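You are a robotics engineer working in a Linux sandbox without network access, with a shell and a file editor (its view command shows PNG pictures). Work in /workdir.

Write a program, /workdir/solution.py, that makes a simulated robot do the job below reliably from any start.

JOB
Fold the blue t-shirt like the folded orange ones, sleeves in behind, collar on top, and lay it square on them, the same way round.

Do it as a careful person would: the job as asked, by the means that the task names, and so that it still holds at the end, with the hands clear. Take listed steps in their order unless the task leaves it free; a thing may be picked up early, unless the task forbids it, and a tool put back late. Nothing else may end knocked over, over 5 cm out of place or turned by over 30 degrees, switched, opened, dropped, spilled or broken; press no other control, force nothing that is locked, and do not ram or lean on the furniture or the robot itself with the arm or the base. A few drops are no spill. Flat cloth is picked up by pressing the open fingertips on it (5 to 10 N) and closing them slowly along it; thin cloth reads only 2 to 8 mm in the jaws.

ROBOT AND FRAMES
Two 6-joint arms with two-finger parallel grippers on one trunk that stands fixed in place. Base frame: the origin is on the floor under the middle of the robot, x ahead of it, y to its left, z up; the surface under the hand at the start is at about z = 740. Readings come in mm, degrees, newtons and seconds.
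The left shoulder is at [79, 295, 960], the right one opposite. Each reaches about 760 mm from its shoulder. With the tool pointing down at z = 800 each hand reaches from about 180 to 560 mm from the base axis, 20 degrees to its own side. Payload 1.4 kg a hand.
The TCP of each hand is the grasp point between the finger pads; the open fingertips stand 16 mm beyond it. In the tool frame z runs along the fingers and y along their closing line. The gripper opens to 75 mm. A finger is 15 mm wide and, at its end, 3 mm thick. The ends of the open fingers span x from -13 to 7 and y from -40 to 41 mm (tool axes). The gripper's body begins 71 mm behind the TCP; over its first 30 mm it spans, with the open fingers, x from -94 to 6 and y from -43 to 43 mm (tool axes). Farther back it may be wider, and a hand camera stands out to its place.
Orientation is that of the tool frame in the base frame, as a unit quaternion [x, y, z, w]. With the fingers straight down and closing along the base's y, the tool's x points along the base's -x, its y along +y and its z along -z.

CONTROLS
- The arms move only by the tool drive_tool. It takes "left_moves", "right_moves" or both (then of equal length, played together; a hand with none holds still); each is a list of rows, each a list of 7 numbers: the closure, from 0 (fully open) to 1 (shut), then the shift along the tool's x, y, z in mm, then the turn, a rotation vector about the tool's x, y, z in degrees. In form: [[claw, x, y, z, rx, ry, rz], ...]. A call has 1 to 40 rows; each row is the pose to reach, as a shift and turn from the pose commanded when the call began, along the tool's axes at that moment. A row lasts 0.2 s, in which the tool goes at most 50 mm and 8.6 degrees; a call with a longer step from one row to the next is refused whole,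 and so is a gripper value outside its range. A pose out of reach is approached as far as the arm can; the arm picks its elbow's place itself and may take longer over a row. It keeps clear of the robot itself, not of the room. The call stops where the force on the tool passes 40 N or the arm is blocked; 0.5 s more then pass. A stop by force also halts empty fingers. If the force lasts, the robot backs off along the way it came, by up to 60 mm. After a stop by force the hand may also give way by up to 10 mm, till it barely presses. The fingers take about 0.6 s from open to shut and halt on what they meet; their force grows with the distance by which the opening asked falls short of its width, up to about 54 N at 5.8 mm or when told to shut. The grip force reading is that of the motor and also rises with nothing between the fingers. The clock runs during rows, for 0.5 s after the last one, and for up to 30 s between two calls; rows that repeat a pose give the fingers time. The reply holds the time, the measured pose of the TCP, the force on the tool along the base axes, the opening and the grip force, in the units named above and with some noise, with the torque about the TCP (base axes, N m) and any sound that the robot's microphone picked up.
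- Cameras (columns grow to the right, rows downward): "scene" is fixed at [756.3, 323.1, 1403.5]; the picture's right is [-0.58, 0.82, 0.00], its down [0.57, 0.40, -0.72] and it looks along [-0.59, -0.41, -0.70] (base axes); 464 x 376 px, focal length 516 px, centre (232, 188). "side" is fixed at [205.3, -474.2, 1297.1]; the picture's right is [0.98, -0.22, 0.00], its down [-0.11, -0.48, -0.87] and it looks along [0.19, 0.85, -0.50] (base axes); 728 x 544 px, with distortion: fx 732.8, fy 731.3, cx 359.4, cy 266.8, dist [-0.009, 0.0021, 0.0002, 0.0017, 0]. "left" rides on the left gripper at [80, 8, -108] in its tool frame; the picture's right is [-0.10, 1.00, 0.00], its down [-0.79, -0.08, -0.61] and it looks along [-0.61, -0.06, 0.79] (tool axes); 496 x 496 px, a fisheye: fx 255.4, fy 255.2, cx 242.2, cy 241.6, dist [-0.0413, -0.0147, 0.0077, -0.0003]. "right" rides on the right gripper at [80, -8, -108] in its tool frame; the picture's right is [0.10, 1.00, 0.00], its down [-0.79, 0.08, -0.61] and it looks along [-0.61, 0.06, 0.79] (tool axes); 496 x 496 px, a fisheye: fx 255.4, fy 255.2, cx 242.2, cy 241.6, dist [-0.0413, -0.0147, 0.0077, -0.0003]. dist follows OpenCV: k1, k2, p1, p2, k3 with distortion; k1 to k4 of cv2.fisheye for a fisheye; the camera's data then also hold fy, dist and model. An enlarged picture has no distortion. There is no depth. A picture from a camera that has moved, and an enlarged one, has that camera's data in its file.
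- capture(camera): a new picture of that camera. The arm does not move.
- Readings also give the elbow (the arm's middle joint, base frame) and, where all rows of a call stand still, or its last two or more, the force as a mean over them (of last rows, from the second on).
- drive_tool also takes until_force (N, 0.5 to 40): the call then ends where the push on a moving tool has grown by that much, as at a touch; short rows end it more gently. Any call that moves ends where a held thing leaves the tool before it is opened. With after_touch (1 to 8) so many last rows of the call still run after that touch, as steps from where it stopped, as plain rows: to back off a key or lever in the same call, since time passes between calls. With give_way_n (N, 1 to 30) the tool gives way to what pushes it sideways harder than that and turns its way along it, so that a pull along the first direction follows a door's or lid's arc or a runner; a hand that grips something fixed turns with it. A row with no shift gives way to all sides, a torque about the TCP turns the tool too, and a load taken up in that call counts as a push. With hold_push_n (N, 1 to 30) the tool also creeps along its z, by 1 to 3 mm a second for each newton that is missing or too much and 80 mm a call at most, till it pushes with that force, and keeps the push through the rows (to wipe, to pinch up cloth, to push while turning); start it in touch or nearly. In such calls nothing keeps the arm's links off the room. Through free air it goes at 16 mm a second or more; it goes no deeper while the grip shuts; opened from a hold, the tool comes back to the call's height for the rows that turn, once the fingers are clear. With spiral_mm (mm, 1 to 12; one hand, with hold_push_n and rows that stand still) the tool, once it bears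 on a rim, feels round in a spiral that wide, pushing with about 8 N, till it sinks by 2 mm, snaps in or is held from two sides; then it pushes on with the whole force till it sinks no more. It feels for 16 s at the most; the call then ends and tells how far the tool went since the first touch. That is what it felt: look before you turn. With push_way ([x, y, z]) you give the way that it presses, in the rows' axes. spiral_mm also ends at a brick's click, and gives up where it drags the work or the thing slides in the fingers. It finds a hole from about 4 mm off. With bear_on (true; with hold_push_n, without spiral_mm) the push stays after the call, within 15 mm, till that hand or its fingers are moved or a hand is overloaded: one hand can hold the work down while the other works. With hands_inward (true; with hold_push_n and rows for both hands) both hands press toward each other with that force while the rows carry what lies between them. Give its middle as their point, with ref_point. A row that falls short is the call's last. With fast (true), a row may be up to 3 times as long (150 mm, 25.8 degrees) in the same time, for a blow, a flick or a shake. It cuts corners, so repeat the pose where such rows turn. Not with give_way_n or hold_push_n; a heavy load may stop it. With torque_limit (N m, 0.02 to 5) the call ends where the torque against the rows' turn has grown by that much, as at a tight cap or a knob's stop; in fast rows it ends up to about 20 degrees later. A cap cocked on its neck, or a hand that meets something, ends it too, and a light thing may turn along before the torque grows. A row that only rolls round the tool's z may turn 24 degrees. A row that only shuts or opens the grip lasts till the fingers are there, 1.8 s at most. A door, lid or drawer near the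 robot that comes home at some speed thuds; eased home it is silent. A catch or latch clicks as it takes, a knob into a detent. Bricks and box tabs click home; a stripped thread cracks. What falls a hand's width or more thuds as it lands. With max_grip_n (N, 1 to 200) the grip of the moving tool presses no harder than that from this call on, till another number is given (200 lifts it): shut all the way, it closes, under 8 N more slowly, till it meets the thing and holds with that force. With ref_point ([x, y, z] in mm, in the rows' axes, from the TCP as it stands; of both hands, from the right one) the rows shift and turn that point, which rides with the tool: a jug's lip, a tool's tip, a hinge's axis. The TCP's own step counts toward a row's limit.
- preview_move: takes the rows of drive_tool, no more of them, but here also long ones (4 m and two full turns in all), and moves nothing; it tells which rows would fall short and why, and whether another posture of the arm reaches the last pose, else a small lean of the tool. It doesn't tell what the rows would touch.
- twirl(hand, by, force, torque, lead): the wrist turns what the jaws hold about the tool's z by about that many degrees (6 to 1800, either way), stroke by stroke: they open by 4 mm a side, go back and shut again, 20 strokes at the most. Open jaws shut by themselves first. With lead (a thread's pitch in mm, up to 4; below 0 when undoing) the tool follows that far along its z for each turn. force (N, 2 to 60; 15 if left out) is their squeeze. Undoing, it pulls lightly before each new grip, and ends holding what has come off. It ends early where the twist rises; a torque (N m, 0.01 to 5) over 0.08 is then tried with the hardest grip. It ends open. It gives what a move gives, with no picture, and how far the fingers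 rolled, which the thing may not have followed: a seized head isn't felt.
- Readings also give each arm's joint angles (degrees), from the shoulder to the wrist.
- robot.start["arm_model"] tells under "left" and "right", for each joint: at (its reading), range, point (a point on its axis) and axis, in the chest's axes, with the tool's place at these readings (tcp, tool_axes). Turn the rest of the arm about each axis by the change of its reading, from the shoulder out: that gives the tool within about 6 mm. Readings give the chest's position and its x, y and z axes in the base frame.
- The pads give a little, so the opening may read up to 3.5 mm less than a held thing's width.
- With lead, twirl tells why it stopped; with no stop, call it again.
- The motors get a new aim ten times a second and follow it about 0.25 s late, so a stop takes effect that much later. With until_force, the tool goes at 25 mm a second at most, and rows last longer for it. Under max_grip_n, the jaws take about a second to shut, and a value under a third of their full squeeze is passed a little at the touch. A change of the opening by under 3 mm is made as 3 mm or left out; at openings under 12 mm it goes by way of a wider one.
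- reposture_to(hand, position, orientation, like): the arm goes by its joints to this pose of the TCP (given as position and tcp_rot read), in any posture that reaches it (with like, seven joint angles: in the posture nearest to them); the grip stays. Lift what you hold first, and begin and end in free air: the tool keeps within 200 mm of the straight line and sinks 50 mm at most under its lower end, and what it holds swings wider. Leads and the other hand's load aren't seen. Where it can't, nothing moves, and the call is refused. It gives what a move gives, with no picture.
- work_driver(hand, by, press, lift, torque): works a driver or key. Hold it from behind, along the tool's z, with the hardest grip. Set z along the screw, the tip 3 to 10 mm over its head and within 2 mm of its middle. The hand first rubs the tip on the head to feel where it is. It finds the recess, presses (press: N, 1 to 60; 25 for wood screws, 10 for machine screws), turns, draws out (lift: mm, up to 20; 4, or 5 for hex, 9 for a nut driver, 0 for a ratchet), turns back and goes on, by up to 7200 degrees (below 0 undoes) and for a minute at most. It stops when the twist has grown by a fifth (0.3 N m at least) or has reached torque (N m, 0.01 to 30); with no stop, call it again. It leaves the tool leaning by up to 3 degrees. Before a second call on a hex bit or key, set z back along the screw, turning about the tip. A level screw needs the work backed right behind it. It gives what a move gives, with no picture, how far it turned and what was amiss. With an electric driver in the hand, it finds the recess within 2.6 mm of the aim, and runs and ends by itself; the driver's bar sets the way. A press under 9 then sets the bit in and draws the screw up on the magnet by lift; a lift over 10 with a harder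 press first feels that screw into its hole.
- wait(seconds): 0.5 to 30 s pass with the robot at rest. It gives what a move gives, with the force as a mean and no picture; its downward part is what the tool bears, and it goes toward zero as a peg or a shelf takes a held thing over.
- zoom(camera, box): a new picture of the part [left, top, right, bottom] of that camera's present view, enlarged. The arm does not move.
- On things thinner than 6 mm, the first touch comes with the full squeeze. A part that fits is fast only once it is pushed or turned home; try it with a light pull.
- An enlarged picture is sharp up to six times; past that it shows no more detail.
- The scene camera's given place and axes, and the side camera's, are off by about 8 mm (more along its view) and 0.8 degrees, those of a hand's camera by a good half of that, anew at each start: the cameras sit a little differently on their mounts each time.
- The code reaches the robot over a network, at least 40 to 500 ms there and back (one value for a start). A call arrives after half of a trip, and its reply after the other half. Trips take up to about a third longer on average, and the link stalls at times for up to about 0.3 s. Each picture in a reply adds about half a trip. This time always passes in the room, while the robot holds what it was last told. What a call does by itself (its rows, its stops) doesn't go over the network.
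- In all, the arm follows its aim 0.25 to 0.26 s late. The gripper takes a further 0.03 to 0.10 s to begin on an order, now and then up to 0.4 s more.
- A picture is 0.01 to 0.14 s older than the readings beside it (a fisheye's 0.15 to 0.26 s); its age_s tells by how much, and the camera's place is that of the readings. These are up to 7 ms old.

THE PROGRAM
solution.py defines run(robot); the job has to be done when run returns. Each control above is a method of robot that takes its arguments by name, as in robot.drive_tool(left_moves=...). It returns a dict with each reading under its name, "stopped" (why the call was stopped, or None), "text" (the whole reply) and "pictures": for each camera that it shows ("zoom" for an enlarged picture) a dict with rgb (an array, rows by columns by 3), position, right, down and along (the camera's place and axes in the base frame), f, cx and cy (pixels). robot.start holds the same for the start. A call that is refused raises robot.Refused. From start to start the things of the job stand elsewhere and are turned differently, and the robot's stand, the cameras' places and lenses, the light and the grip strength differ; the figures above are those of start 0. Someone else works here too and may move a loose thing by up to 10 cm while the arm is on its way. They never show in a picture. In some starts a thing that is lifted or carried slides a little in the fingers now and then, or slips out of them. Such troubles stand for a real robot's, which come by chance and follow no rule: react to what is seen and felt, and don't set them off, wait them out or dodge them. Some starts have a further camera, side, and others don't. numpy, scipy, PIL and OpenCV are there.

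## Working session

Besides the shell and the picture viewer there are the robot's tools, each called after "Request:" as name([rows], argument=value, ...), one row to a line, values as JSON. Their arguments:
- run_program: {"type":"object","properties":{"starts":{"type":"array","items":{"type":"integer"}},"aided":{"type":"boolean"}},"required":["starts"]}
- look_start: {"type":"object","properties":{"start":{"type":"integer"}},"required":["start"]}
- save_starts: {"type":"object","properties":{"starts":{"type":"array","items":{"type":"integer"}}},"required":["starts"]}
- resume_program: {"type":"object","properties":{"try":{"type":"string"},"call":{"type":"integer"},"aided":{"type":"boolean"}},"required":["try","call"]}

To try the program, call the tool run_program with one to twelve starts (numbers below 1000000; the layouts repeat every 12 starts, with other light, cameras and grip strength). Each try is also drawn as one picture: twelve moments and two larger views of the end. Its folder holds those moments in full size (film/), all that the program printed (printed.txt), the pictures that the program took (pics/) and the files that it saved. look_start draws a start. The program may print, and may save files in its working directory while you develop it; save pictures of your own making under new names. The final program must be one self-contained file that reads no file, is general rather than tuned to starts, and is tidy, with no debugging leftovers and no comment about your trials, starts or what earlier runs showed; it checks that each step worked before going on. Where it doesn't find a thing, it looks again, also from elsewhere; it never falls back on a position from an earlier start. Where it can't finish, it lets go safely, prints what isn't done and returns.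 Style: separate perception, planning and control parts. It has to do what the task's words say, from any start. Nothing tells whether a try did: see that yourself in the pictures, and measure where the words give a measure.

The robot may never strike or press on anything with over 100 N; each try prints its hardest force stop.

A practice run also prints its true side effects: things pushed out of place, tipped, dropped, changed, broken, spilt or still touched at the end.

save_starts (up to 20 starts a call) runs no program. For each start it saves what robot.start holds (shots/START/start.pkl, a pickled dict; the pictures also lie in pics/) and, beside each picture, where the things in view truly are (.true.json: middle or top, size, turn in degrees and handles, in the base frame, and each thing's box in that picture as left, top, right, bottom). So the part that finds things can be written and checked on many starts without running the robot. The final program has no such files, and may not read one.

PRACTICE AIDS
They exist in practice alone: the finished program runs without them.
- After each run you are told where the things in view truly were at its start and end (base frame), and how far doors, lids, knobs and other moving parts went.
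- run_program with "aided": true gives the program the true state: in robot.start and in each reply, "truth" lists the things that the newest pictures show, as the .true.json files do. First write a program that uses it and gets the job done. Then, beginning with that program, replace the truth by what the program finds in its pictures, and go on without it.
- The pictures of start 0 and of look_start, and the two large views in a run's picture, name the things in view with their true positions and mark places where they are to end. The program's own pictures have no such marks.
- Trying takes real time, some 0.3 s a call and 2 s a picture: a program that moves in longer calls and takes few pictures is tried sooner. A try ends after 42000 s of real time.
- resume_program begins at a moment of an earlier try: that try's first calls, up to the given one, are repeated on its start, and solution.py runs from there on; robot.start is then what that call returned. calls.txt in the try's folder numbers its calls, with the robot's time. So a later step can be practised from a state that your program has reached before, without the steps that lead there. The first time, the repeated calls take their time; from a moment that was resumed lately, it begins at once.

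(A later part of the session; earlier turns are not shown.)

```bash
cd /workdir; cat src/e_legs.py; cat src/c_tshirt.py
```

```text
# ======================================================================================
# Planning: the legs of looking, pinching, carrying and letting go
# ======================================================================================

QUICK, BRISK, GENTLE, CREEP = 470.0, 235.0, 120.0, 47.0  # mm per second
WIDE, NARROW = 75.0, 55.0  # openings for pinching a corner and a fold
GRIP = NARROW / 2  # cloth that a pinch takes up on either side
STROKE = 35.0  # how far a hand that has let go strokes the held edge flat
RUN_UP = 32.0  # how far from the pile a pushing hand comes down
TAUT = 10.0  # by so much the soft arms are told to spread beyond the cloth between them
FOLDED_LENGTH = 241.0
HALF_HANG = FOLDED_LENGTH - WIDE / 2
SWEEP = [(25, -15, 80, 85, 90, 0), (5, -10, 85, 80, 70, 35), (10, 30, 60, 72, 90, -35), (-10, 15, 95, 55, 110, 0),
         (-60, -14, 85, 85, 90, -15), (35, 5, 85, 78, 100, 20)]  # joint angles from which to see the whole table


def survey_pose(hand, target):
    """High up and tipped so that the hand's camera has a clear view of the table toward `target`."""
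    turn = min(-SIDE[hand] * outward(hand, target), 34.0)
    return pose_at(hand, np.array([turn, -16.0, 85.0, 85.0, 90.0, 0.0]))


def parked(hand):
    """Out of the other arm's way."""
    return survey_pose(hand, shoulder(hand)[:2] + heading(15 * SIDE[hand]))


def overlook_pose(space, hand, target):
    """The pose from which the hand's camera sees all round `target` clear of the fingers, and most steeply."""
    way = outward(hand, target)
    radii, heights, tilts = (a.ravel() for a in np.meshgrid(np.arange(150, 620, 25), np.arange(180, 470, 40),
                                                            np.arange(0, 61, 10)))
    poses = sloping(hand, at_height(shoulder(hand)[:2] + radii[:, None] * heading(way), heights), way, tilts, 0)
    (seat, lens), axes = space.calibration.mounts[hand], axes_of(poses)
    lenses = (poses[:, :3] + axes @ seat)[:, None]
    rays = at_height(Rectangle(target, way, 350, 350).corners(), PILE_HEIGHT) - lenses
    seen = rays @ axes @ lens
    down = np.degrees(np.arctan2(seen[..., 1], seen[..., 2]))
    at_shelf = lenses + rays * (SHELF_HIGH[2] - lenses[..., 2:]) / rays[..., 2:]
    behind_shelf = np.minimum(SHELF_HIGH - at_shelf, at_shelf - SHELF_LOW)[..., :2].min(-1)
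    costs = (np.maximum(abs(down + 28) - 20, 0).max(1) + 10 * unit(rays.mean(1))[:, 2]
             + np.maximum(behind_shelf, 0).max(1) / 4 + np.maximum(6 - space.room(hand, poses)[0].min(-1), 0) ** 2)
    return poses[costs.argmin()]


@dataclass
class Span:
    """The line between the hands, or many such: its middle, the way it faces, its length and the hands' yaws on it."""
    middle: np.ndarray
    angle: float
    gap: float
    yaws: tuple = (0.0, 0.0)
    limit: float = 105.0  # how far a hand's yaw follows the line, from the way its arm points
    floor: float = 0.0  # the height of what lies under it
    tilts: tuple = (0.0, 0.0)  # of the hands, as they pinched
    toes: tuple = None  # of hands that face each other: by so much more they slope aloft, to keep the cloth from flaring

    @classmethod
    def between(cls, left, right):
        return cls((left + right) / 2, bearing(left - right) - 90, norm(left - right))

    @classmethod
    def held_by(cls, poses):
        span = cls.between(*(poses[hand][:2] for hand in HANDS))
        return replace(span, yaws=tuple(poses[hand][YAW] - span.angle for hand in HANDS),
                       tilts=tuple(poses[hand][TILT] for hand in HANDS))

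    @property
    def skews(self):
        """By how much each hand's fingers are turned from the line, their inner side ahead."""
        return wrap(np.add(self.yaws, 90), 180) * [1, -1]

    def place(self, hand, ahead=0.0):
        out = heading(self.angle)
        return self.middle + np.asarray(ahead)[..., None] * out + SIDE[hand] * self.gap / 2 * left_of(out)

    def moved(self, ahead=0.0, wider=0.0):
        return replace(self, middle=self.middle + ahead * heading(self.angle), gap=self.gap + wider)

    def pick(self, index):
        return replace(self, middle=self.middle[index], angle=self.angle[index])

    def poses(self, space, height):
        places = [self.place(hand) for hand in HANDS]
        yaws = [natural_yaw(hand, place, self.angle + yaw, self.limit) for hand, place, yaw in zip(HANDS, places, self.yaws)]
        if self.toes is not None:
            toes = np.clip((height - 50) / 110, 0, 1) * np.sin(np.radians(self.yaws)) * self.toes * [-1, 1]
            return space.settle_both(places, self.floor + height, yaws, self.tilts + toes)
        return {hand: space.settle(hand, place, self.floor + height, yaw) for hand, place, yaw in zip(HANDS, places, yaws)}


def withdrawn(hand, pose, rise):
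    """Higher by `rise`, and nearer to the shoulder if the arm is stretched."""
    out = pose[:2] - shoulder(hand)[:2]
    return pose + np.r_[-unit(out) * np.clip(norm(out) - 480, 0, rise), rise, 0, 0, 0]


def add_touch(route, poses, width, hover=100.0):
    """Down onto the cloth with open jaws, and press."""
    route.jaws(poses, width)
    route.move({hand: lifted(pose, hover) for hand, pose in poses.items()}, QUICK)
    route.move({hand: lifted(pose, 30) for hand, pose in poses.items()}, BRISK)
    route.move(poses, CREEP, exact=True)
    for share in (0.5, 1.0):
        route.jaws(poses, width, share * PINCH_FORCE)
        route.pause(1)


def add_pinch(route, poses, width, slide=(0.0, 0.0)):
    """Press and shut, sliding by `slide` to end at the poses. A hand that the other arm reaches over comes in low."""
    slide = np.r_[slide, 0, 0, 0, 0]
    starts = {hand: pose - slide for hand, pose in poses.items()}
    if len(poses) > 1 and arms_gap(*(route.space.room(hand, starts[hand])[1] for hand in HANDS)) < 45:
        near, far = sorted(HANDS, key=lambda hand: poses[hand][0])
        aside = starts[near] + [-10, 120 * SIDE[near], 0, 0, 0, 0]
        route.jaws(HANDS, width)
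        route.move({near: lifted(aside, 130), far: lifted(starts[far], 150)}, QUICK)
        route.move({near: lifted(aside, 60), far: lifted(starts[far], 90)}, BRISK)
        add_touch(route, starts, width, 45.0)
    else:
        add_touch(route, starts, width)
    for step in range(5):
        route.jaws(poses, width * (1 - step / 4), PINCH_FORCE + 0.5 * (step % 2))
        route.move({hand: pose + slide * min(step + 1, 4) / 4 for hand, pose in starts.items()}, exact=True)
    route.pause(1)
    route.jaws(poses, 0.0)


def add_lift(route, height, wider=-4.0, toes=None):
    """Straight up with what both hands have pinched."""
    route.shift(HANDS, [0, 0, 60], BRISK)
    held = replace(Span.held_by({hand: route.end(hand) for hand in HANDS}), limit=180.0, toes=toes)
    route.move(held.moved(wider=wider).poses(route.space, height), BRISK)


def add_carry(route, span, height, speed):
    """Bring what both hands have lifted to `span`, turning it on the way."""
    start, low = Span.held_by({hand: route.end(hand) for hand in HANDS}), route.end("left")[2] - TABLE_Z
    end = Span.held_by(span.poses(route.space, height))
    turn = wrap(end.angle - start.angle)
    rolls = np.add(end.yaws, end.angle) - np.add(start.yaws, start.angle) - turn
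    for share in (0.25, 0.5, 0.75, 1.0):
        now = Span(start.middle + share * (span.middle - start.middle), start.angle + share * turn, span.gap,
                   start.yaws + share * rolls, 180.0, tilts=start.tilts + share * np.subtract(end.tilts, start.tilts),
                   toes=None if span.toes is None else (0.0, 0.0))
        route.move(now.poses(route.space, low + (span.floor + height - low) * min(1.5 * share, 1)), speed)


def add_hanging(route, lay, height):
    """Lift the pinched shirt till it hangs free over the middle of its lay; returns the span there."""
    add_lift(route, 80)
    span = replace(lay.span.moved(0.45 * lay.travel), gap=route.gap)
    add_carry(route, span, height, QUICK)
    return span


def add_shakes(route, span, height, count=2):
    here = span.poses(route.space, height)
    for ahead in (55, -55) * count:
        route.move({hand: placed(here[hand], span.place(hand, ahead), height) for hand in HANDS}, 600.0)


def add_lay(route, span, travel, hang, rest, clearance=40.0, stroke=STROKE):
    """Let the hanging cloth's end touch down `travel` ahead of `span`, draw it out from there and let go."""
    way = np.sign(travel)
    route.move(span.moved(travel).poses(route.space, hang + clearance), 1.5 * BRISK)
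    route.pause(2)
    for ahead, height, speed in ((travel, hang, 200), (travel - 80 * way, hang - 50, 200), (55 * way, 50, 215), (0, rest, GENTLE)):
        route.move(span.moved(ahead).poses(route.space, height), speed)
    add_release(route, HANDS, -way * heading(span.angle), stroke)


def add_tuck(route, span, way):
    """Raise the pinched fold toward the body, which lies `way` of it, till the wing hangs; then lay it on the wing."""
    for ahead, height, speed in ((23, 75, BRISK), (73, 140, BRISK), (154, 176, BRISK), (154, 176, 0), (154, 136, BRISK),
                                 (48, 48, 190), (-2, 10, GENTLE)):
        if speed:
            route.move(span.moved(way * ahead, 12).poses(route.space, height), speed)
        else:
            route.pause(2)
    add_release(route, HANDS, -way * heading(span.angle))


def add_halving(route, lay):
    """Lift the strip by its middle and lay it down doubled."""
    add_lift(route, HALF_HANG - 10, TAUT, lay.span.toes)
    add_carry(route, lay.span.moved(lay.travel), HALF_HANG + 30, BRISK)
    add_lay(route, lay.span, lay.travel, HALF_HANG, 15, 30)


def add_stacking(route, held, lay, hang):
    """Peel the folded shirt off the table by its fold, and lay it on the pile, its collar first."""
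    for ahead, height in ((15, 55), (70, 130), (130, hang - 15)):
        route.move(held.moved(ahead, TAUT).poses(route.space, height), BRISK)
    add_carry(route, lay.span.moved(lay.travel - 20), hang + 25, BRISK)
    add_lay(route, lay.span, lay.travel, hang, 15, 15)


def backed(pose):
    """The pose of a shoving hand before it meets the pile."""
    return pose + np.concatenate([RUN_UP * heading(pose[..., YAW]), 0 * pose[..., 2:]], -1)


def add_probe(route, hand, pose, width):
    """One hand comes down at the pose and presses there, while the other keeps out of the way."""
    route.jaws([hand], width)
    route.move({hand: route.space.settle(hand, pose[:2], 130, pose[YAW]), OTHER[hand]: parked(OTHER[hand])}, QUICK)
    add_touch(route, {hand: pose}, width, 45.0)


def add_shove(route, hand, poses):
    """The fingers skim the table, push the pile's lowest shirt through the poses and draw back."""
    route.move({hand: backed(poses[0])}, CREEP, exact=True)
    for pose in poses:
        route.move({hand: pose}, 70.0, exact=True)
    route.pause(2)
    last = backed(poses[-1]) + [0, 0, 0, 0, 6, 0]
    route.move({hand: lifted(last, 10)}, GENTLE)
    route.move({hand: route.space.settle(hand, last[:2], 130, last[YAW])}, BRISK)


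def add_drag(route, hand, poses):
    """The open fingers press lightly on the pile's top and take it along through the poses."""
    add_probe(route, hand, poses[0], OPENING)
    route.jaws([hand], OPENING, DRAG_FORCE)
    route.pause(2)
    for pose in poses:
        route.move({hand: pose}, 70.0)
    route.pause(2)
    route.jaws([hand], OPENING)
    route.shift([hand], [0, 0, 50], BRISK)
    route.move({hand: withdrawn(hand, route.end(hand), 60)}, BRISK)


def add_tow(route, hand, stops):
    """Draw the pinched edge through `stops`, each a place, a height and the way in which the edge then leads."""
    yaw = route.end(hand)[YAW] - stops[0][2]
    for place, height, way in stops[1:]:
        route.move({hand: route.space.settle(hand, place, height, natural_yaw(hand, place, yaw + way, 105))}, 140.0)
    add_release(route, [hand], heading(stops[-1][2]))


def add_release(route, hands, away, stroke=STROKE, width=40.0):
    """Open so that the inner finger stays put, and stroke the held edge down with it."""
    for opening, slide in ((0.0, width / 4), (width / 2, width / 4), (width, 0.0)):
        route.jaws(hands, opening)
        route.shift(hands, np.r_[slide * away, 0])
    route.shift(hands, np.r_[stroke * away, 0], 2 * CREEP)
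    route.shift(hands, [0, 0, 30], BRISK)
    route.move({hand: withdrawn(hand, route.end(hand), 60) for hand in hands}, 1.5 * BRISK)


def add_plain_lay(route, lay):
    """Both hands lay down what hangs from them, turned as suits their arms."""
    span = replace(lay.span, gap=route.gap, limit=0.0)
    add_carry(route, span.moved(0.6 * lay.travel), 470, BRISK)
    add_lay(route, span, lay.travel - 30, 420, 13)


def add_lowering(route, hand, span):
    """One hand, alone with the hanging shirt, draws it down along the span so that each hand can reach one end."""
    route.jaws([OTHER[hand]], OPENING)
    route.move({OTHER[hand]: parked(OTHER[hand])}, QUICK)
    far, near = span.place(OTHER[hand], 70), span.place(hand, 70)
    for place, height, speed in ((route.end(hand)[:2], 400, BRISK), (far, 470, BRISK), (far, 400, BRISK),
                                 (near + 40 * unit(far - near), 60, BRISK), (near, 25, GENTLE)):
        out = place - shoulder(hand)[:2]
        place = shoulder(hand)[:2] + unit(out) * np.clip(norm(out), 280, 590)
        route.move({hand: route.space.settle(hand, place, height, natural_yaw(hand, place, route.end(hand)[YAW], 30))}, speed)
    route.jaws([hand], OPENING)
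    route.pause(2)
    route.move({hand: withdrawn(hand, route.end(hand), 100)}, BRISK)


# The shirt spread out, in its own axes: u runs across it, v from the hem to the collar.
HEM_CORNER, ARMPIT, CUFF, SLEEVE_TIP = (170.0, 0.0), (177.0, 278.0), (219.0, 286.0), (262.0, 368.0)
SHOULDER, COLLAR_SIDE, NAPE, PRINT = (186.0, 427.0), (55.0, 478.0), (18.0, 464.0), (0.0, 307.0)
HALF_SHIRT = np.array([HEM_CORNER, ARMPIT, CUFF, SLEEVE_TIP, SHOULDER, COLLAR_SIDE, NAPE])
SHIRT = np.vstack([HALF_SHIRT, HALF_SHIRT[::-1] * [-1, 1]])
PRINT_AREA = 6700.0
SHIRT_MIDDLE = np.array([0.0, 240.0])


def filled(grid, *polygons):
    image = np.zeros(grid.shape, np.uint8)
    for polygon in polygons:
        cv2.fillPoly(image, [np.round(grid.to_cells(polygon) * 16).astype(np.int32)], 1, shift=4)
    return image > 0


@dataclass
class Spread:
    """The shirt lying flat, its middle at `origin` and its collar toward `angle`."""
    origin: np.ndarray
    angle: float
    score: float = 0.0

    @property
    def up(self):
        return heading(self.angle)

    @property
    def across(self):
        return -left_of(self.up)

    def on_table(self, own):
        return self.origin + (np.asarray(own, float) - SHIRT_MIDDLE) @ np.array([self.across, self.up])

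    def own(self, points):
        return SHIRT_MIDDLE + (points - self.origin) @ np.array([self.across, self.up]).T


@dataclass
class Laid:
    """How the shirt was last laid down: the kind of hold, where it was let go, how thick it was there, which way it
    trails, and how many times running each of those ends has been held."""
    kind: str
    ends: np.ndarray
    thicknesses: np.ndarray
    trail: np.ndarray
    counts: tuple = (1, 1)

    @property
    def gap(self):
        return norm(self.ends[0] - self.ends[1])

    def depth(self, points):
        return (points - self.ends[0]) @ self.trail

    def times_held(self, points):
        return (norm(points[:, None] - self.ends) < 80) @ np.array(self.counts)


SHIRT_GRID = Grid((-600, -400), (600, 900), CELL)


def fit_spread(survey, laid):
    """The flat shirt that covers the cloth and shares the most of its outline. Where the cloth was held, its outline
    tells little; where it hung lowest, nothing can be turned in. The printed front may have slid sideways."""
    def trust(points):
        return np.clip(laid.depth(points) / 90, 0.3, 1) if laid else np.ones(points.shape[:-1])

    shirt = Shape(SHIRT_GRID, filled(SHIRT_GRID, SHIRT))
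    rim, outline = resample(SHIRT, 10.0), survey.outline[::3]
    field, stamp = Grid(survey.centre - 560, survey.centre + 560, 8.0), Grid((-340, -340), (348, 348), 8.0)
    distance = survey.shape.outside(field.points)
    near = (trust(field.points) * np.exp(-(distance / 12) ** 2)).astype(np.float32)
    edge = (abs(distance) < 4).astype(np.float32)
    guesses = []
    for angle in range(0, 360, 5):
        beyond = shirt.outside(Spread(np.zeros(2), angle).own(stamp.points))
        gain = cv2.matchTemplate(near, (abs(beyond) < 4).astype(np.float32), cv2.TM_CCORR)
        loss = cv2.matchTemplate(edge, np.clip(beyond / 20 - 0.5, 0, 1.5).astype(np.float32), cv2.TM_CCORR)
        _, score, _, cell = cv2.minMaxLoc(gain - loss)
        guesses.append(Spread(field.to_world(cell) + 340, angle, score))
    scores = np.array([guess.score for guess in guesses])
    peaks = [g for g, top in zip(guesses, ndimage.maximum_filter1d(scores, 5, mode="wrap")) if g.score == top]

    def misses(x, weights):
        spread = Spread(x[:2], x[2])
        return weights * survey.shape.outside(spread.on_table(rim)), np.maximum(shirt.outside(spread.own(outline)), 0)

    fits = []
    for guess in sorted(peaks, key=lambda guess: -guess.score)[:10]:
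        x = least_squares(lambda x: np.concatenate(misses(x, trust(guess.on_table(rim)) > 0.6)), np.r_[guess.origin, guess.angle],
                          loss="arctan", f_scale=9.0, x_scale=[4, 4, 1], max_nfev=20).x
        spread = Spread(x[:2], x[2])
        off_rim, uncovered = misses(x, 1.0)
        spread.score = (10.0 * trust(spread.on_table(rim)) @ np.exp(-(off_rim / 9) ** 2)
                        - 12.0 * np.clip(uncovered / 20 - 0.5, 0, 1.5).sum())
        if laid:
            spread.score -= 2.0 * max(laid.depth(spread.on_table(SHIRT)).max() - laid.depth(outline).max() - 45, 0)
        if survey.print_area > 2000:
            spread.score -= 6.0 * np.clip(norm((spread.own(survey.print_centre) - PRINT) * [0.55, 1]) - 25, 0, 80)
        fits.append(spread)
    return max(fits, key=lambda spread: spread.score)


def top_edge(u):
    return np.interp(abs(u), *np.array([NAPE, COLLAR_SIDE, SHOULDER, SLEEVE_TIP]).T)


class Lie:
    """How the shirt lies: the flat shirt that fits it best, and where the cloth falls short of that."""

    def __init__(self, survey, laid):
        self.survey, self.spread = survey, fit_spread(survey, laid)
        self.trust = self.spread.score + np.interp(survey.area, [50e3, 110e3, 135e3], [-150, 0, 250])
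        self.known = self.trust > 385

    def miss(self, own):
        """How far these points of the flat shirt lie outside the cloth."""
        return self.survey.shape.outside(self.spread.on_table(own))

    def line(self, hem, top):
        """Where the line from u = `hem` on the hem to u = `top` on the top edge truly ends, and how far off."""
        ends = self.spread.on_table([(hem, 0.0), (top, top_edge(top))])
        way = unit(ends[1] - ends[0])
        found = ends[0] + self.survey.shape.stretch(ends[0], way)[:, None] * way
        return found, norm(found - ends)

    def hem_corner(self, side):
        """How far from the middle the cloth has its lowest corner on this side."""
        own = self.spread.own(self.survey.outline) * [side, 1]
        return own[np.argmax(own @ [1, -1.2]), 0]

    def wing(self, side):
        """The share of the sleeve and flank on this side that lies spread out."""
        wing = SHIRT_GRID.points[filled(SHIRT_GRID, SHIRT) & (side * SHIRT_GRID.points[..., 0] > 115)]
        return np.mean(self.miss(wing[::7]) < 5)

    def panel_flaw(self, low, high):
        """By how much the hem or the top edge is out of place between u = `low` and u = `high`."""
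        u = np.linspace(low, high, 25)
        return max(np.percentile(abs(self.miss(np.c_[u, v])), 90) for v in (0 * u, top_edge(u)))


def hem_doubt(survey, first, second):
    """How unlike the hem the outline is from one corner to the next: that is smooth and straight, of a known length,
    square at both ends and far from the print."""
    outline, length = np.roll(survey.outline, -first.index, 0), norm(second.tip - first.tip)
    count, way = (second.index - first.index) % len(outline), unit(second.tip - first.tip)
    if not 230 < length < 400 or count * OUTLINE_STEP > 1.35 * length:
        return np.inf
    bulge, steps = (outline[4:count - 3] - first.tip) @ left_of(way), np.arange(count - 7)
    flanks = outline[[-25, (count + 25) % len(outline)]] - [first.tip, second.tip]
    misses = [(length - 322) / (28 if length > 322 else 65), np.std(bulge - np.polyval(np.polyfit(steps, bulge, 2), steps)) / 3,
              max(bulge.max(), -bulge.min() - 8) / 22, *wrap(bearing(flanks) - bearing(way) - 90) / 23,
              max(80 - first.sharpness, 80 - second.sharpness, 0) / 35]
    if survey.face_up:
        misses.append(((survey.print_centre - first.tip) @ left_of(way) - 290) / 100)
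    return np.square(misses).sum()


def strip_flaw(survey, strip):
    """How far the shirt with both sides folded in is from being straight and even; one is as much as will do."""
    widths = np.array([np.ptp(survey.shape.stretch(strip.point(share * strip.length, 0), left_of(strip.along)))
                       for share in (-0.42, 0.0, 0.4)])
    return max(abs(strip.length - 467) / 38, *abs(widths - [197, 183, 187]) / [28, 16, 26],
               strip.outside(survey.outline).max() / 24, abs(strip.local(survey.print_centre)[1]) / 25)


def packet_flaw(survey, packet, pile):
    """Likewise for the folded shirt: its size against the pile's, what juts out or is missing, its print's place, creases."""
    size = np.ptp(survey.bounds(packet), axis=0)
    return max(*abs(size - [pile.length, pile.width]) / 22, packet.outside(survey.outline).max() / 15,
               (1 - survey.area / size.prod()) / 0.15, *abs(packet.local(survey.print_centre) - [-52, 0]) / 25,
               survey.crease_area(packet.point(packet.length / 2, 0)) / 400)


def stack_flaw(survey, pile):
    """Likewise for how the folded shirt's edges lie to those of the pile."""
    return abs(survey.bounds(pile) - np.outer([-0.5, 0.5], [pile.length, pile.width])).max() / 21
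```

```bash
cd /workdir; cat dev/syn.py; cat dev/trial.py; cat src/g_control.py
```

```text
"dry run of the spreading chain on synthetic outlines: syn.py layouts"
from hh import *
from fake import Fake
HH=np.array([(160,0),(165,270),(200,290),(215,390),(165,440),(55,472),(18,462)]);HH=np.vstack([HH,HH[::-1]*[-1,1]])
SS=np.array([(165,0),(165,270),(255,300),(255,335)]);SS=np.vstack([SS,SS[::-1]*[-1,1]])
def synth(table,poly,pr):
    S=object.__new__(trial._Survey);c=table.corners();S.grid=g=Grid(np.maximum(c.min(0)-60,[-250,-1100]),np.minimum(c.max(0)+60,[1100,1100]),CELL)
    S._describe(filled(g,poly)&(table.outside(g.points)<12),norm(g.points-pr)<46 if pr is not None else g.points[...,0]>1e6);S.shadows=[np.zeros((0,2))];return S
class Syn(Job):
    def __init__(s,n,seed):
        P,d=setup(n);s.fake=F=Fake(0);F.verbose=False;F.p=dict(zip(HANDS,d['aims']));F.start.update(F.reply());super().__init__(F)
        s.calibration=s.arms.calibration=s.space.calibration=d['calibration'];s.space.pile=d['pile'];s.arms.row=d['row'];s.pile_home=P.pile_home;s.planner=Planner(s.space,s.pile_home);s.out=[f'== {n}'];s.rng=np.random.default_rng(seed)
        s.planner.clearing=lambda g:[];old=s.planner.spreading
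        def sp(*a):
            s.plan=r=old(*a)
            s.out.append(f'  {r[0].kind} {r[0].cost:.1f} up{r[0].upright:.0f} gap {norm(r[0].spots[0]-r[0].spots[1]):.0f} {[f0(p[[0,1,3,4]]) for p in r[1].values()]} lay {L(r[2])}' if r else '  NONE');return r
        s.planner.spreading=sp
    def look_at_shirt(s,heights=FLAT):
        with s.arms.route() as r: r.move({h:survey_pose(h,s.whereabouts) for h in HANDS},QUICK)
        return s.S
    def pull_taut(s,span,height): return span.gap+5
    def set(s,sp,poly,up):
        sp=Spread(sp.origin+s.rng.normal(0,10,2),sp.angle+s.rng.normal(0,2));s.up=up;s.S=synth(s.calibration.table,sp.on_table(poly),sp.on_table(PRINT) if up else None)
    def ss(s,up):
        l=s.planner.lay(Hold('outline'),480,1);s.laid=Laid('outline',[l.span.place(h) for h in HANDS],[4,4],heading(l.span.angle));s.set(Spread(l.span.moved(50).middle,l.span.angle+180),SS,up)
    def lengthwise(s,span,trail,upper,out):
        sp=Spread(span.moved(trail*(out-GRIP)).middle,span.angle+90*SIDE[upper]);side=-np.sign(sp.across@heading(span.angle))*trail
        s.set(sp,np.c_[side*np.minimum(side*resample(SHIRT,4)[:,0],out),resample(SHIRT,4)[:,1]],True)
    def bad(s):
        b=OTHER[s.planner.collar_hand];l=s.planner.lay(Hold('seam',upright=1 if b=='right' else -1,hang=393),420,1)
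        s.laid=Laid('seam',[l.span.place(h) for h in HANDS],[4,4],heading(l.span.angle));s.lengthwise(l.span,1,b,145)
    def chain(s):
        for k in range(4):
            try: nxt=s.spread()
            except Failure as e: s.out.append(f'  FAIL {e}');s.set_down();return
            if nxt==s.tuck or not s.plan: return
            h=s.plan[0];span=Span.between(*s.laid.ends)
            if h.kind=='hem': s.set(Spread(span.moved(-215).middle,span.angle+180),HH,s.up)
            elif h.kind=='seam': s.lengthwise(span,np.sign(s.plan[2].travel),h.upper_hand,145)
            else: return
def run1(n):
    J=Syn(n,n);t=time.time()
    for f in(lambda:J.ss(n%2),J.bad): J.out.append(' -');f();J.chain()
    return '\n'.join(J.out)+f' {time.time()-t:.0f}s'
if __name__=='__main__':
    from multiprocessing import Pool
    with Pool(2) as p:
        for x in p.imap(run1,map(int,sys.argv[1:])): print(x)
"""dev wrapper: runs the job with logs, drawings and saved states"""
from dbg import *
import sol,glob
from sol import *
from kit import mine
def mosaic(pictures,centre,z,half=380,cell=1.5):
    g=Grid(centre-half,centre+half,cell);best=np.full(g.shape,-1e9);im=np.zeros((*g.shape,3),np.float32)
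    for p in pictures:
        px=g.pixels(p,z);ok=sample(~grow(shrink(p.robot(),2),4),px)>.9
        w=np.where(ok,-norm(g.points-p.position[:2])*(1 if p.fisheye is not None else .3),-1e8);u=w>best;im[u]=sample(p.rgb,px)[u];best[u]=w[u]
    im=np.clip(im*1.25,0,255).astype(np.uint8)[...,::-1].transpose(1,0,2)[::-1,::-1].copy()
    return im,lambda P:np.round(g.shape[0]-1-g.to_cells(np.asarray(P)[...,:2])[...,::-1]).astype(np.int32)
def slim(p): return dict(hand=p.hand,joints=p.joints,rgb=cv2.imencode(".jpg",np.clip(p.rgb,0,255).astype(np.uint8),[cv2.IMWRITE_JPEG_QUALITY,96,cv2.IMWRITE_JPEG_SAMPLING_FACTOR,cv2.IMWRITE_JPEG_SAMPLING_FACTOR_444])[1],cx=p.centre[0],cy=p.centre[1],f=p.focal[0],fy=p.focal[1],dist=p.fisheye,model='fisheye' if p.fisheye is not None else '',position=p.position,axes=p.axes)
def fat(d):
    if d['rgb'].ndim<3: d={**d,'rgb':cv2.imdecode(d['rgb'],1)}
    p=Picture(d['hand'],d,d['joints']);p.position,p.axes=d['position'],d['axes'];return p
def f0(x): return np.round(x).astype(int).tolist()
def rect(r): return f'c{f0(r.centre)} a{r.angle:.1f} L{r.length:.0f} W{r.width:.0f}'
class View:
    "the newest top view, drawn on as plans are made"
    im=None
    @classmethod
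    def save(c):
        if c.im is not None: cv2.imwrite(c.name,c.im)
    @classmethod
    def poly(c,P,col=(0,0,255),closed=True):
        if c.im is not None: cv2.polylines(c.im,[c.T(P)],closed,col,1);c.save()
    @classmethod
    def mark(c,p,t='',col=(0,255,0)):
        if c.im is not None: q=tuple(c.T(p).tolist());cv2.circle(c.im,q,3,col,-1);cv2.putText(c.im,t,(q[0]+5,q[1]-3),0,.45,col,1);c.save()
    @classmethod
    def text(c,t):
        if c.im is not None: c.line+=16;cv2.putText(c.im,t,(4,c.line),0,.5,(0,0,0),3);cv2.putText(c.im,t,(4,c.line),0,.5,(255,255,255),1);c.save()
_Survey=sol.Survey
class Survey(_Survey):
    def __init__(s,pictures,*a): super().__init__(pictures,*a);s.pictures=pictures
sol.Survey=Survey
def wrapfn(owner,name,after):
    old=getattr(owner,name)
    def new(*a,**k): t=time.time();r=old(*a,**k);after(r,*a,**k);return r
    setattr(owner,name,new)
def said(*a): log('>>',*a)
def _lie(r,s,survey,laid):
    said('lie score',round(s.spread.score),'origin',f0(s.spread.origin),'angle',round(s.spread.angle),'wings',round(s.wing(1),2),round(s.wing(-1),2),'face',survey.face_up);View.poly(s.spread.on_table(SHIRT));View.text(f'fit {s.spread.score:.0f}')
wrapfn(sol.Lie,'__init__',_lie)
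def _spreading(r,s,lie,holds,start):
    if not r: return said('NO HOLD')
    holds=sorted(holds,key=lambda h:h.cost);h,poses,lay=r;col=h.collar;said('HOLD',h.kind,round(h.cost,1),'rank',[x.cost for x in holds].index(h.cost),'up',round(float(h.upright),1),[s.collar_hand[0]],'gap',round(norm(h.spots[0]-h.spots[1])),'slack',h.slack,'lay',f0(lay.span.middle),lay.span.angle,round(lay.travel),round(lay.cost,1),col,'| first',[(x.kind,round(float(x.cost),1)) for x in holds[:5]]);View.text(f'{h.kind} {h.cost:.1f} {col or ""} {lay.travel:.0f}')
wrapfn(sol.Planner,'spreading',_spreading)
wrapfn(sol.Planner,'packet_lay',lambda r,*a:said('packet lay',f0(r.span.middle),r.span.angle,round(r.travel),round(r.cost,1),f0(r.span.yaws)))

wrapfn(_Survey,'box',lambda r,s,up:(said('box',rect(r),'ragged',round(r.outside(s.outline).max()),round(r.outside(s.outline).min())),View.poly(r.corners(),(0,255,255)),View.text(rect(r))))
wrapfn(_Survey,'frame',lambda r,s,up:said('frame',rect(r)))
wrapfn(sol.Planner,'pile_lay',lambda r,*a:said('pile lay',f0(r[0].span.middle),round(float(r[0].span.angle)),round(r[0].span.gap),round(r[1])))
def prof(S,B): return [round(np.ptp(S.shape.stretch(B.point(a*B.length,0),left_of(B.along)))) for a in(-.42,-.2,0,.2,.38)]
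def _flaw(name):
    def f(r,S,B,*a): said(name,round(float(r),2),'w',prof(S,B),'bounds',f0(S.bounds(B)),'out',round(B.outside(S.outline).max()),'fill',round(S.area/np.ptp(S.bounds(B),axis=0).prod(),2),'print',f0(B.local(S.print_centre)),'crease',round(S.crease_area(B.point(B.length/2,0))));View.text(f'{name} {r:.2f}')
    wrapfn(sol,name,f)
for n in('strip_flaw','packet_flaw','stack_flaw'): _flaw(n)
class Trial(Job):
    def __init__(s,robot):
        super().__init__(robot);s.robot=robot;s.k=0;s.step='start'
    def survey(s,poses,colour,heights):
        S=super().survey(poses,colour,heights);s.k+=1;b=blue(s.robot.truth);tag=f'{s.k:02d}_{s.step}_{colour.__name__}'
        pickle.dump(dict(pictures=[slim(p) for p in S.pictures],table=s.calibration.table,heights=heights,truth=s.robot.truth,pile=s.space.pile,laid=s.laid,yaw=bearing(mine(s.calibration,[1,0,0])),call=s.robot.n),open(f'look_{tag}.pkl','wb'))
        small=heights!=FLAT and s.step!='halve'
        View.im,View.T=mosaic(S.pictures,S.centre if S.found else np.array([450,0.]),TABLE_Z+heights[-1],*((200,.8) if small else (375,1.5)));View.name=f'top_{tag}.png';View.line=0;View.text(f's{start_no()} {tag}')
        if S.found: View.poly(S.outline,(255,255,255))
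        if colour is Picture.blue:
            if s.space.pile: View.poly(s.space.pile.corners(),(0,128,255))
            if b and 'own_corners' in b:
                for p,n in zip(b['own_corners']+[b['neck']],['H0','H1','S0','S1','N']): View.mark(mine(s.calibration,p),n,(0,255,255))
        said('LOOK',tag,'area',int(S.area),'print',int(S.print_area),'cut',S.cut_off,'centre',f0(S.centre) if S.found else None,{k:v for k,v in (b or {}).items() if k in('lies_open','top_z')+(() if heights==FLAT else('corners',))})
        if heights not in(FLAT,FOLDED): said('truth',[(t['name'][:8],f0(mine(s.calibration,t['centre'])),t.get('yaw'),t.get('tilt')) for t in s.robot.seen if 'shirt' in t['name']])
        return S
    def pinch(s,poses,*a):
        for h,p in poses.items(): View.mark(p,h[0].upper())
        try: super().pinch(poses,*a)
        finally: said('pinch',*[(h[0],f0(p[[0,1,3,4]]),'err',f0((s.arms.pose(h)-p)[:3]),s.arms.opening(h)) for h,p in poses.items()])
    def pull_taut(s,span,height): r=super().pull_taut(span,height);said('taut',round(span.gap),'->',round(r));return r
    def tow(s,t):
        said('tow',t.hand,[(f0(p),round(h),round(float(w))) for p,h,w in t.stops]);View.poly(np.array([p for p,_,_ in t.stops]),(0,255,0),False);super().tow(t)
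    def shove(s,t):
        said('shove',t.pusher,'from',rect(s.space.pile),'to',rect(t.end),'goal',rect(t.goal),f0(t.poses[0]),f0(t.poses[-1]));View.poly(t.poses,(0,255,0),False);super().shove(t)
    def look_at_pile(s,*a): super().look_at_pile(*a);said('pile',rect(s.space.pile))
    def set_down(s): said('SET DOWN',traceback.format_exc(limit=-2));super().set_down()
    def store(s,name):
        d={k:v for k,v in s.__dict__.items() if k not in('arms','robot','planner','space','store')};d.update(aims=s.arms.aims,row=s.arms.row,pile=s.space.pile,next=name)
        pickle.dump(d,open(f'state_{s.robot.n:03d}_{name}.pkl','wb'))
def stepper(name):
    def step(s,*a):
        if not a or name=='spread': s.store(name)
        s.step=name;said('STEP',name,'call',s.robot.n,'t',s.arms.reply['time_s']);return getattr(Job,name)(s,*a)
    step.__name__=name;setattr(Trial,name,step)
for n in ('fetch','spread','tuck','halve','stack','inspect','restore'): stepper(n)
class Timeout(BaseException): pass
def trial(robot,state=None,limit=7200,cls=None):
    robot=Spy(robot)
    if state: robot.start={**robot.start,'pictures':pickle.load(open('/workdir/shots/0/start.pkl','rb'))['pictures']}
    job=(cls or Trial)(robot);sol.print=lambda *a:said('PRINT',*a);t0=time.time();store=job.store
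    def timed(name):
        store(name)
        if time.time()-t0>limit*(1 if len(glob.glob(os.getcwd().split('_start')[0]+'_start*/done.txt'))<10 else .7) and name in('spread','fetch'): raise Timeout
    job.store=timed
    try:
        if state:
            d=pickle.load(open(f'/workdir/runs/{state}.pkl','rb'));job.calibration=job.arms.calibration=job.space.calibration=d.pop('calibration')
            job.arms.aims,job.arms.row,job.space.pile,first=(d.pop(k) for k in('aims','row','pile','next'));job.__dict__.update(d);job.laid=job.laid if hasattr(job.laid,'ends') else None;job.pile_home=job.pile_home or job.space.pile;job.planner=Planner(job.space,job.pile_home);robot.n=int(state.split('state_')[1][:3])
            job.go_on(getattr(job,first))
        else: job.do()
        said('DONE',job.undone,job.pile_astray)
    except Timeout: said('TIMEOUT')
    except Exception: said('FAILED',traceback.format_exc())
    open('done.txt','w');said('END',robot.truth);print(open('log.txt').read().count('STEP'),'steps',[l for l in open('log.txt') if l.startswith('>> ') and l[3:7] in('DONE','TIME','FAIL')])
_rows=sol.Route.rows
def rows(s):
    try: return _rows(s)
    except Unreachable:
        least,P=s._bend();m=s.space.margins(P);m[~np.array(s.slack).any((1,2))]=9;k,j=np.unravel_index(m.argmin(),m.shape)
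        t=f"NO ROOM point {k}/{len(P)} {[h+n for h in 'LR' for n in ('1','2','3','4','5','6','body','below')][j] if j<16 else 'arms'} {least:.1f} {f0(P[k])} from {f0(P[0])} to {f0(P[-1])}"
        (said if 'runs' in os.getcwd() else print)(t);raise
sol.Route.rows=rows
_add_lay=sol.add_lay
def add_lay(route,span,travel,hang,rest,*a,**k):
    if span.toes is not None: said('lay start',[f0(p) for p in span.moved(travel).poses(route.space,hang).values()],'held',f0(span.tilts),'toes',f0(span.toes),'skews',f0(span.skews),'end',[f0(p) for p in span.poses(route.space,rest).values()])
    _add_lay(route,span,travel,hang,rest,*a,**k)
sol.add_lay=add_lay


# ======================================================================================
# Control: the arms and their cameras
# ======================================================================================

MAX_ROWS, MAX_CALL_TURN, PLAIN_SHIFT, PLAIN_TURN = 40, 160.0, 49.5, 8.5
THICKEST = 30.0  # jaws that stand wider than this hold no cloth


class Stopped(Failure):
    """A move did not run to its end."""


class Arms:
    """Plays rows of true poses on the robot, and takes pictures with the hands' cameras."""

    def __init__(self, robot, calibration):
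        self.robot, self.calibration = robot, calibration
        self.space = Space(calibration)
        self.reply = robot.start
        self.aims = [self._read_frame(hand) for hand in HANDS]
        self.take_bearings()

    def _read_frame(self, hand):
        return (np.array(self.reply[hand + "_position"], float),
                Rotation.from_quat(self.reply[hand + "_tcp_rot"]).as_matrix())

    def _read_joints(self, hand):
        return np.delete(np.array(self.reply[hand + "_joint angles"], float), 2)

    def pose(self, hand):
        return self.calibration.true_pose(hand, self._read_joints(hand))

    def opening(self, hand):
        return self.reply[hand + "_grip_width"]

    def holds_cloth(self, hand):
        return 1.2 < self.opening(hand) < THICKEST

    def take_bearings(self):
        """Go on from where the hands truly are."""
        widths = np.array([min(self.opening(hand), OPENING) for hand in HANDS])
        self.row = Row(np.array([self.pose(hand) for hand in HANDS]), widths * (widths > THICKEST), np.zeros(2))

    def picture(self, hand, box=None):
        if box is None:
            data = self.robot.capture(camera=hand)["pictures"][hand]
        else:
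            data = self.robot.zoom(camera=hand, box=box)["pictures"]["zoom"]
        return self.calibration.locate(Picture(hand, data, self._read_joints(hand)))

    @contextlib.contextmanager
    def route(self, rise=0.0):
        """A route from where the hands are, to be filled with legs; it is played, higher by `rise`, as the block ends."""
        route = Route(self.space, self.row)
        yield route
        self.play([replace(row, poses=lifted(row.poses, rise)) for row in route.rows()])

    def open_jaws(self):
        self.reply = self.robot.drive_tool(left_moves=[[0.0] * 7] * 3, right_moves=[[0.0] * 7] * 3)
        self.take_bearings()

    def _aims(self, row):
        """The TCP frames to command so that the soft arms truly stand and push as the row says."""
        aims = []
        for hand, pose, push in zip(HANDS, row.poses, row.pushes):
            joints = joints_for(hand, pose)
            tip, axes = tool_frame(hand, self.calibration.readings_for(hand, joints) + yielding(hand, joints, push))
            aims.append((tip - FINGERTIP * axes[:, 2], axes))
        return aims

    def play(self, rows):
        while rows:
            moves, aims, fast = ([], []), self.aims, False
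            for row in rows[:MAX_ROWS]:
                ahead = self._aims(row)
                turns = [turn_between(old[1], new[1]) for old, new in zip(self.aims, ahead)]
                if norm(np.array(turns)).max() > MAX_CALL_TURN:
                    break
                for i, (place, axes) in enumerate(ahead):
                    origin, frame = self.aims[i]
                    fast |= norm(place - aims[i][0]) > PLAIN_SHIFT or norm(turn_between(aims[i][1], axes)) > PLAIN_TURN
                    moves[i].append(np.r_[1 - row.widths[i] / OPENING, frame.T @ (place - origin), turns[i]].tolist())
                aims = ahead
            self._drive(moves, bool(fast), aims, rows[len(moves[0]) - 1])
            rows = rows[len(moves[0]):]

    def _drive(self, moves, fast, aims, last):
        preview = self.robot.preview_move(left_moves=moves[0], right_moves=moves[1])["text"]
        if "fall short" in preview:
            raise Unreachable(preview)
        self.reply = self.robot.drive_tool(left_moves=moves[0], right_moves=moves[1], fast=fast)
        self.aims, self.row = aims, last
        if self.reply["stopped"] or "out of reach" in self.reply["text"]:
            self.aims = [self._read_frame(hand) for hand in HANDS]
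            self.take_bearings()
            raise Stopped(self.reply["stopped"] or "a hand fell short")
```

```bash
cd /workdir; cat dev/endg.py; cd dev; python3 endg.py 038 039 040; cat ../src/c_survey.py
```

```text
"end game table: endg.py runs"
import sys,re,glob
for run in sys.argv[1:]:
  for d in sorted(glob.glob(f'/workdir/runs/{run}_start*')):
    step='';out=[];last=None;ls=None
    for l in open(d+'/log.txt'):
        if not l.startswith('>> '): continue
        l=l[3:].strip();w=l.split()
        if w[0]=='STEP':
            if ls: out.append(ls);ls=None
            step=w[1]
        elif w[0]=='frame': L=w[-2]
        elif w[0]=='PRINT' and w[1]=='flaws': fl=' '.join(w[-2:])
        elif w[0] in('strip_flaw','packet_flaw'):
            t=f"{w[1]} {L} "+re.search(r'w (\[.*?\])',l).group(1).replace(', ',' ')
            if w[0]=='strip_flaw':
                if last=='strip': out.append(' tow '+t)
                else: out.append(f'\n{d[-11:].replace("_start","_")} f1 {fl} STRIP '+t+' p'+re.search(r'print \[.*?, (.*?)\]',l).group(1))
                last='strip'
            elif step=='inspect' or last!='packet': out.append((' FINAL ' if step=='inspect' else ' PACK ')+t+' c'+w[-1]);last='packet' if step!='inspect' else 'final'
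        elif w[0]=='stack_flaw': out.append(' sq '+w[1])
        elif w[0]=='HOLD': last=None
        elif w[0]=='pinch' and step in('halve','stack','inspect'): out.append(' P'+'/'.join(re.findall(r'\], ([\d.]+)\)',l)))
        elif w[0]=='lay' : ls=' t'+re.search(r'toes \[(.*?)\]',l).group(1).replace(' ','')+' s'+re.search(r'skews \[(.*?)\]',l).group(1).replace(' ','')
    print(''.join(out),end='')
print()

038_73 f1 108 104 STRIP 0.4 L464 [195 189 183 183 190] p-10 P6.0/7.2 t28,20 s-5,15 PACK 0.73 L235 [192 197 201 215 215] c0 P6.4/8.4 t7,20 s19,6 FINAL 0.95 L246 [196 201 221 234 219] c0 sq 0.81
038_74 f1 80 108 STRIP 0.77 L468 [200 189 179 179 187] p1 P1.9 tow 0.77 L468 [194 183 175 180 182] P4.6 tow 1.68 L462 [151 182 176 179 183]
038_74 f1 89 102 STRIP 0.9 L467 [204 186 174 172 174] p-4 P3.4 tow 1.46 L470 [157 172 171 172 175]
038_75 f1 96 94 STRIP 1.22 L459 [215 199 184 173 177] p-8
038_75 f1 88 106 STRIP 1.62 L460 [198 185 160 172 185] p-11
038_75 f1 82 99 STRIP 1.11 L463 [209 177 169 169 175] p-3
038_78 f1 118 106 STRIP 0.43 L468 [194 190 185 187 192] p11 P8.4/9.6 t24,22 s0,5 PACK 0.84 L241 [199 199 202 209 209] c0 P4.3/7.1 t5,7 s16,14 FINAL 0.8 L247 [191 199 212 225 221] c156 sq 0.76
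038_79 f1 108 109 STRIP 0.85 L466 [219 199 195 191 193] p-19 P18.0/7.2 t20,19 s15,15 tow 1.04 L447 [227 198 188 192 196]
038_79 f1 112 94 STRIP 0.62 L456 [197 185 176 176 184] p-15 P3.0/5.4 t20,18 s15,20 PACK 5.78 L235 [166 208 230 215 210] c2312
038_79 f1 96 92 STRIP 0.75 L466 [212 203 193 191 194] p-19 P1.8 t22,21 s5,10 tow 0.71 L466 [208 202 190 190 194] P2.4 t23,21 s5,10 tow 0.79 L471 [206 197 191 188 191] P2.4 t20,21 s15,10 tow 0.8 L469 [205 200 191 191 191] P6.0/4.2 t21,21 s10,10 PACK 3.55 L239 [190 203 218 189 120] c1419
038_80 f1 81 87 STRIP 0.46 L465 [204 195 186 194 202] p-4 P2.2 tow 3.39 L437 [103 175 185 197 202]
038_81 f1 105 99 STRIP 0.49 L468 [207 195 189 191 191] p5 P6.6/6.7 t24,24 s0,0 PACK 0.81 L242 [194 196 199 207 210] c0 P7.0/5.0 t1,11 s20,10 FINAL 0.82 L227 [190 204 217 228 220] c0 sq 0.6
038_82 f1 100 107 STRIP 0.49 L454 [211 199 192 183 190] p8 P4.8/3.4 t23,24 s5,0 PACK 1.94 L236 [179 212 240 265 176] c775
038_82 f1 100 90 STRIP 0.52 L460 [207 189 178 192 196] p9 P7.9/8.4 t24,24 s0,0 PACK 0.66 L235 [194 205 214 220 221] c0 P7.4/5.3 t7,16 s20,11 FINAL 0.72 L236 [188 205 209 219 212] c0 sq 0.47
040_84 f1 97 87 STRIP 0.83 L475 [211 204 194 199 198] p-21 P6.2/8.0 t24,24 s0,0 PACK 0.73 L244 [216 224 227 229 182] c81 P6.0/6.0 t0,0 s16,14 FINAL 1.35 L247 [207 215 237 242 221] c481
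040_85 f1 100 107 STRIP 0.49 L463 [202 184 181 179 187] p-8 P0.0/2.7 t18,20 s20,15 tow 0.81 L450 [203 176 173 181 188] P3.4 tow 0.56 L459 [200 182 177 179 184] P3.4 tow 0.5 L460 [194 179 179 182 188] P2.0 tow 0.5 L461 [194 181 178 180 183] P7.5/6.5 t24,24 s0,0 PACK 1.07 L247 [189 184 189 199 209] c0 P7.5/6.1 t8,13 s15,10 FINAL 0.68 L234 [190 195 208 218 218] c0 sq 0.39
040_87 f1 116 102 STRIP 0.47 L464 [207 191 189 196 199] p0 P7.6/6.1 t24,22 s0,5 PACK 0.92 L235 [200 210 217 233 202] c0 P6.1/8.0 t0,7 s26,14 FINAL 0.85 L228 [201 215 224 235 208] c0 sq 0.5
040_90 f1 123 112 STRIP 0.42 L468 [200 187 184 185 194] p11 P14.4/5.6 t18,19 s20,15 PACK 2.31 L239 [183 222 242 220 227] c925
040_90 f1 121 106 STRIP 0.81 L466 [217 201 199 192 195] p4 P5.6/5.2 t20,32 s15,-10 PACK 0.56 L231 [207 221 223 227 218] c69 P6.8/6.0 t0,0 s22,18 FINAL 1.41 L237 [205 212 224 244 232] c225
040_91 f1 109 96 STRIP 0.69 L465 [212 194 187 181 195] p3 P5.6/5.9 t18,32 s20,-10 PACK 1.37 L234 [192 203 205 231 238] c6
040_91 f1 100 96 STRIP 1.5 L463 [226 184 162 182 188] p5
040_91 f1 100 96 STRIP 1.0 L459 [212 187 170 175 170] p0 P3.4 tow 1.25 L462 [214 179 166 175 177]
040_93 f1 103 110 STRIP 0.84 L465 [199 190 187 184 182] p-21 P7.4/5.5 t28,28 s-5,-5 PACK 1.15 L231 [185 184 192 199 187] c0 P8.3/6.7 t6,11 s18,12 FINAL 0.9 L234 [190 199 212 225 208] c0 sq 0.98
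040_94 f1 113 99 STRIP 0.53 L461 [198 188 185 180 184] p-13 P7.0/13.6 t28,32 s-5,-10 PACK 0.91 L231 [192 197 201 210 215] c0 P6.6/5.9 t7,17 s18,8 FINAL 0.73 L229 [188 200 213 220 222] c0 sq 0.96
040_95 f1 113 96 STRIP 0.35 L470 [202 195 187 184 194] p-1 P5.5/7.2 t28,32 s-5,-10 PACK 0.66 L227 [187 200 213 216 219] c0 P6.5/5.3 t9,21 s19,6 FINAL 1.29 L229 [192 204 227 244 225] c62


# ======================================================================================
# Perception: garments seen from above
# ======================================================================================

CELL, OUTLINE_STEP = 2.5, 4.0
PILE_HEIGHT = 41.0
# Heights above the table between which a garment's edge is widest.
FLAT, FOLDED, PILED, STACKED = (5.0,), (6.0, 14.0), (12.0, 32.0), (PILE_HEIGHT + 6.0, PILE_HEIGHT + 14.0)
CROWN = 8.0  # by so much its top is higher than that


def resample(loop, step):
    """Points at even steps along a closed outline."""
    loop = np.vstack([loop, loop[:1]])
    length = np.r_[0.0, np.cumsum(norm(np.diff(loop, axis=0)))]
    places = np.linspace(0, length[-1], max(int(length[-1] / step), 8), endpoint=False)
    return np.stack([np.interp(places, length, loop[:, k]) for k in range(2)], 1)


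def polygon_area(loop):
    return 0.5 * (left_of(loop) * np.roll(loop, -1, 0)).sum()


def shadow_lines(brightness, cloth):
    """Where the cloth on a map is clearly darker than the cloth around it."""
    def mean(radius):
        return (ndimage.gaussian_filter(np.log1p(brightness) * cloth, radius / CELL)
                / np.maximum(ndimage.gaussian_filter(1.0 * cloth, radius / CELL), 1e-3))

    return cloth & (mean(1.6) < mean(12.0) - 0.1)


class Shape:
    """A patch on a grid that tells how far any point lies outside it; negative inside."""

    def __init__(self, grid, mask):
        self.grid = grid
        self.distance = grid.cell * np.where(mask, 0.5 - ndimage.distance_transform_edt(mask),
                                             ndimage.distance_transform_edt(~mask) - 0.5)

    def outside(self, points):
        cells = self.grid.to_cells(np.reshape(points, (-1, 2)))
        found = ndimage.map_coordinates(self.distance, cells.T[::-1], order=1, mode="nearest")
        return found.reshape(np.shape(points)[:-1])

    def stretch(self, point, way):
        """From where to where the line through `point` runs over the patch; nothing if it misses."""
        steps = np.arange(-650.0, 650.0)
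        inside = steps[self.outside(point + steps[:, None] * way) < 0]
        return inside[[0, -1]] if len(inside) else np.zeros(2)


@dataclass
class Corner:
    """A place where the cloth's outline juts out."""
    index: int
    tip: np.ndarray
    inward: np.ndarray
    sharpness: float


class Survey:
    """What several pictures together show of the garment of one colour."""

    def __init__(self, pictures, table, colour, heights):
        corners = table.corners()
        self.grid = grid = Grid(np.maximum(corners.min(0) - 60, [-250, -1100]),
                                np.minimum(corners.max(0) + 60, [1100, 1100]), CELL)
        covered, bare, yellow = np.zeros((3, *grid.shape))
        self.shadows = []
        for picture in pictures:
            cloth = colour(picture)
            printed = picture.print_on(cloth)
            cloth = ndimage.binary_fill_holes(shrink(grow(picture.to_blurred_edge(cloth) | printed, 3), 3))
            hidden = grow(shrink(picture.robot() & ~cloth, 2) | shrink(picture.white() & ~grow(cloth, 3), 4), 5)
            for height in heights:
                pixels = grid.pixels(picture, TABLE_Z + height)
                covered += sample(cloth, pixels) > 0.5
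                bare += sample(~cloth & ~hidden, pixels) > 0.5
            pixels = grid.pixels(picture, TABLE_Z + heights[-1] + CROWN)
            yellow += sample(printed, pixels) > 0.5
            plain = sample(shrink(cloth, 2) & ~grow(printed, 3), pixels) > 0.9
            self.shadows.append(grid.points[shadow_lines(sample(picture.brightness, pixels), plain)])
        mask = (covered > 0) & (bare == 0) & (table.outside(grid.points) < (50 if heights == FLAT else 0))
        self._describe(ndimage.binary_fill_holes(largest_patch(grow(shrink(mask, 1), 1))), yellow > 0)
        self.cut_off = (grow(self.mask, 2) & (covered + bare == 0)).sum() > 20

    def _describe(self, mask, yellow):
        self.mask, printed = mask, mask & yellow
        self.area, self.print_area = mask.sum() * CELL ** 2, printed.sum() * CELL ** 2
        self.print_centre = self.grid.points[printed].mean(0) if printed.any() else None
        self.found = self.area > 8000
        if self.found:
            outline = self.grid.to_world(outer_contour(mask))
            outline = resample(ndimage.gaussian_filter1d(outline, 1.0, axis=0, mode="wrap"), OUTLINE_STEP)
            self.outline = outline if polygon_area(outline) > 0 else outline[::-1]
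            self.centre = self.grid.points[mask].mean(0)
            self.shape = Shape(self.grid, mask)

    @property
    def face_up(self):
        return self.print_area > 500

    @property
    def plumpness(self):
        """One for a large round patch; little for a sliver of the floor beside the table, or a garment seen aslant."""
        return np.pi * self.shape.distance.min() ** 2 / max(self.area, 35e3)

    def corners(self, span=10):
        ahead = unit(np.roll(self.outline, -span, 0) - self.outline)
        behind = unit(self.outline - np.roll(self.outline, span, 0))
        turn = np.degrees(np.arctan2((left_of(behind) * ahead).sum(1), (behind * ahead).sum(1)))
        peaks = (turn > 30) & (turn == ndimage.maximum_filter1d(turn, 2 * span - 3, mode="wrap"))
        return [Corner(i, self.outline[i], unit(ahead[i] - behind[i]), turn[i]) for i in np.nonzero(peaks)[0]]

    def crease_area(self, seam):
        """The area of the dark lines well inside the outline and away from this seam, in the view that has least."""
        return CELL ** 2 * min(np.sum((self.shape.outside(dark) < -14) & (norm(dark - seam) > 75)) for dark in self.shadows)

    def box(self, up):
        """The rectangle that follows the outline most closely, its length running toward `up`."""
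        rough = Rectangle.around(self.outline).facing(up)
        x = least_squares(lambda x: Rectangle(x[:2], *x[2:]).outside(self.outline),
                          np.r_[rough.centre, rough.angle, rough.length - 5, rough.width - 5],
                          loss="soft_l1", f_scale=3.0).x
        return Rectangle(x[:2], *x[2:])

    def frame(self, up):
        """That rectangle, drawn out to the tips of the collar."""
        box = self.box(up)
        low, high = -box.length / 2, box.local(self.outline)[:, 0].max()
        return Rectangle(box.point((low + high) / 2, 0), box.angle, high - low, box.width)

    def bounds(self, box):
        """How far the outline reaches in the axes of the box: backward and to the right, then ahead and to the left."""
        return np.percentile(box.local(self.outline), [1, 99], axis=0)
```

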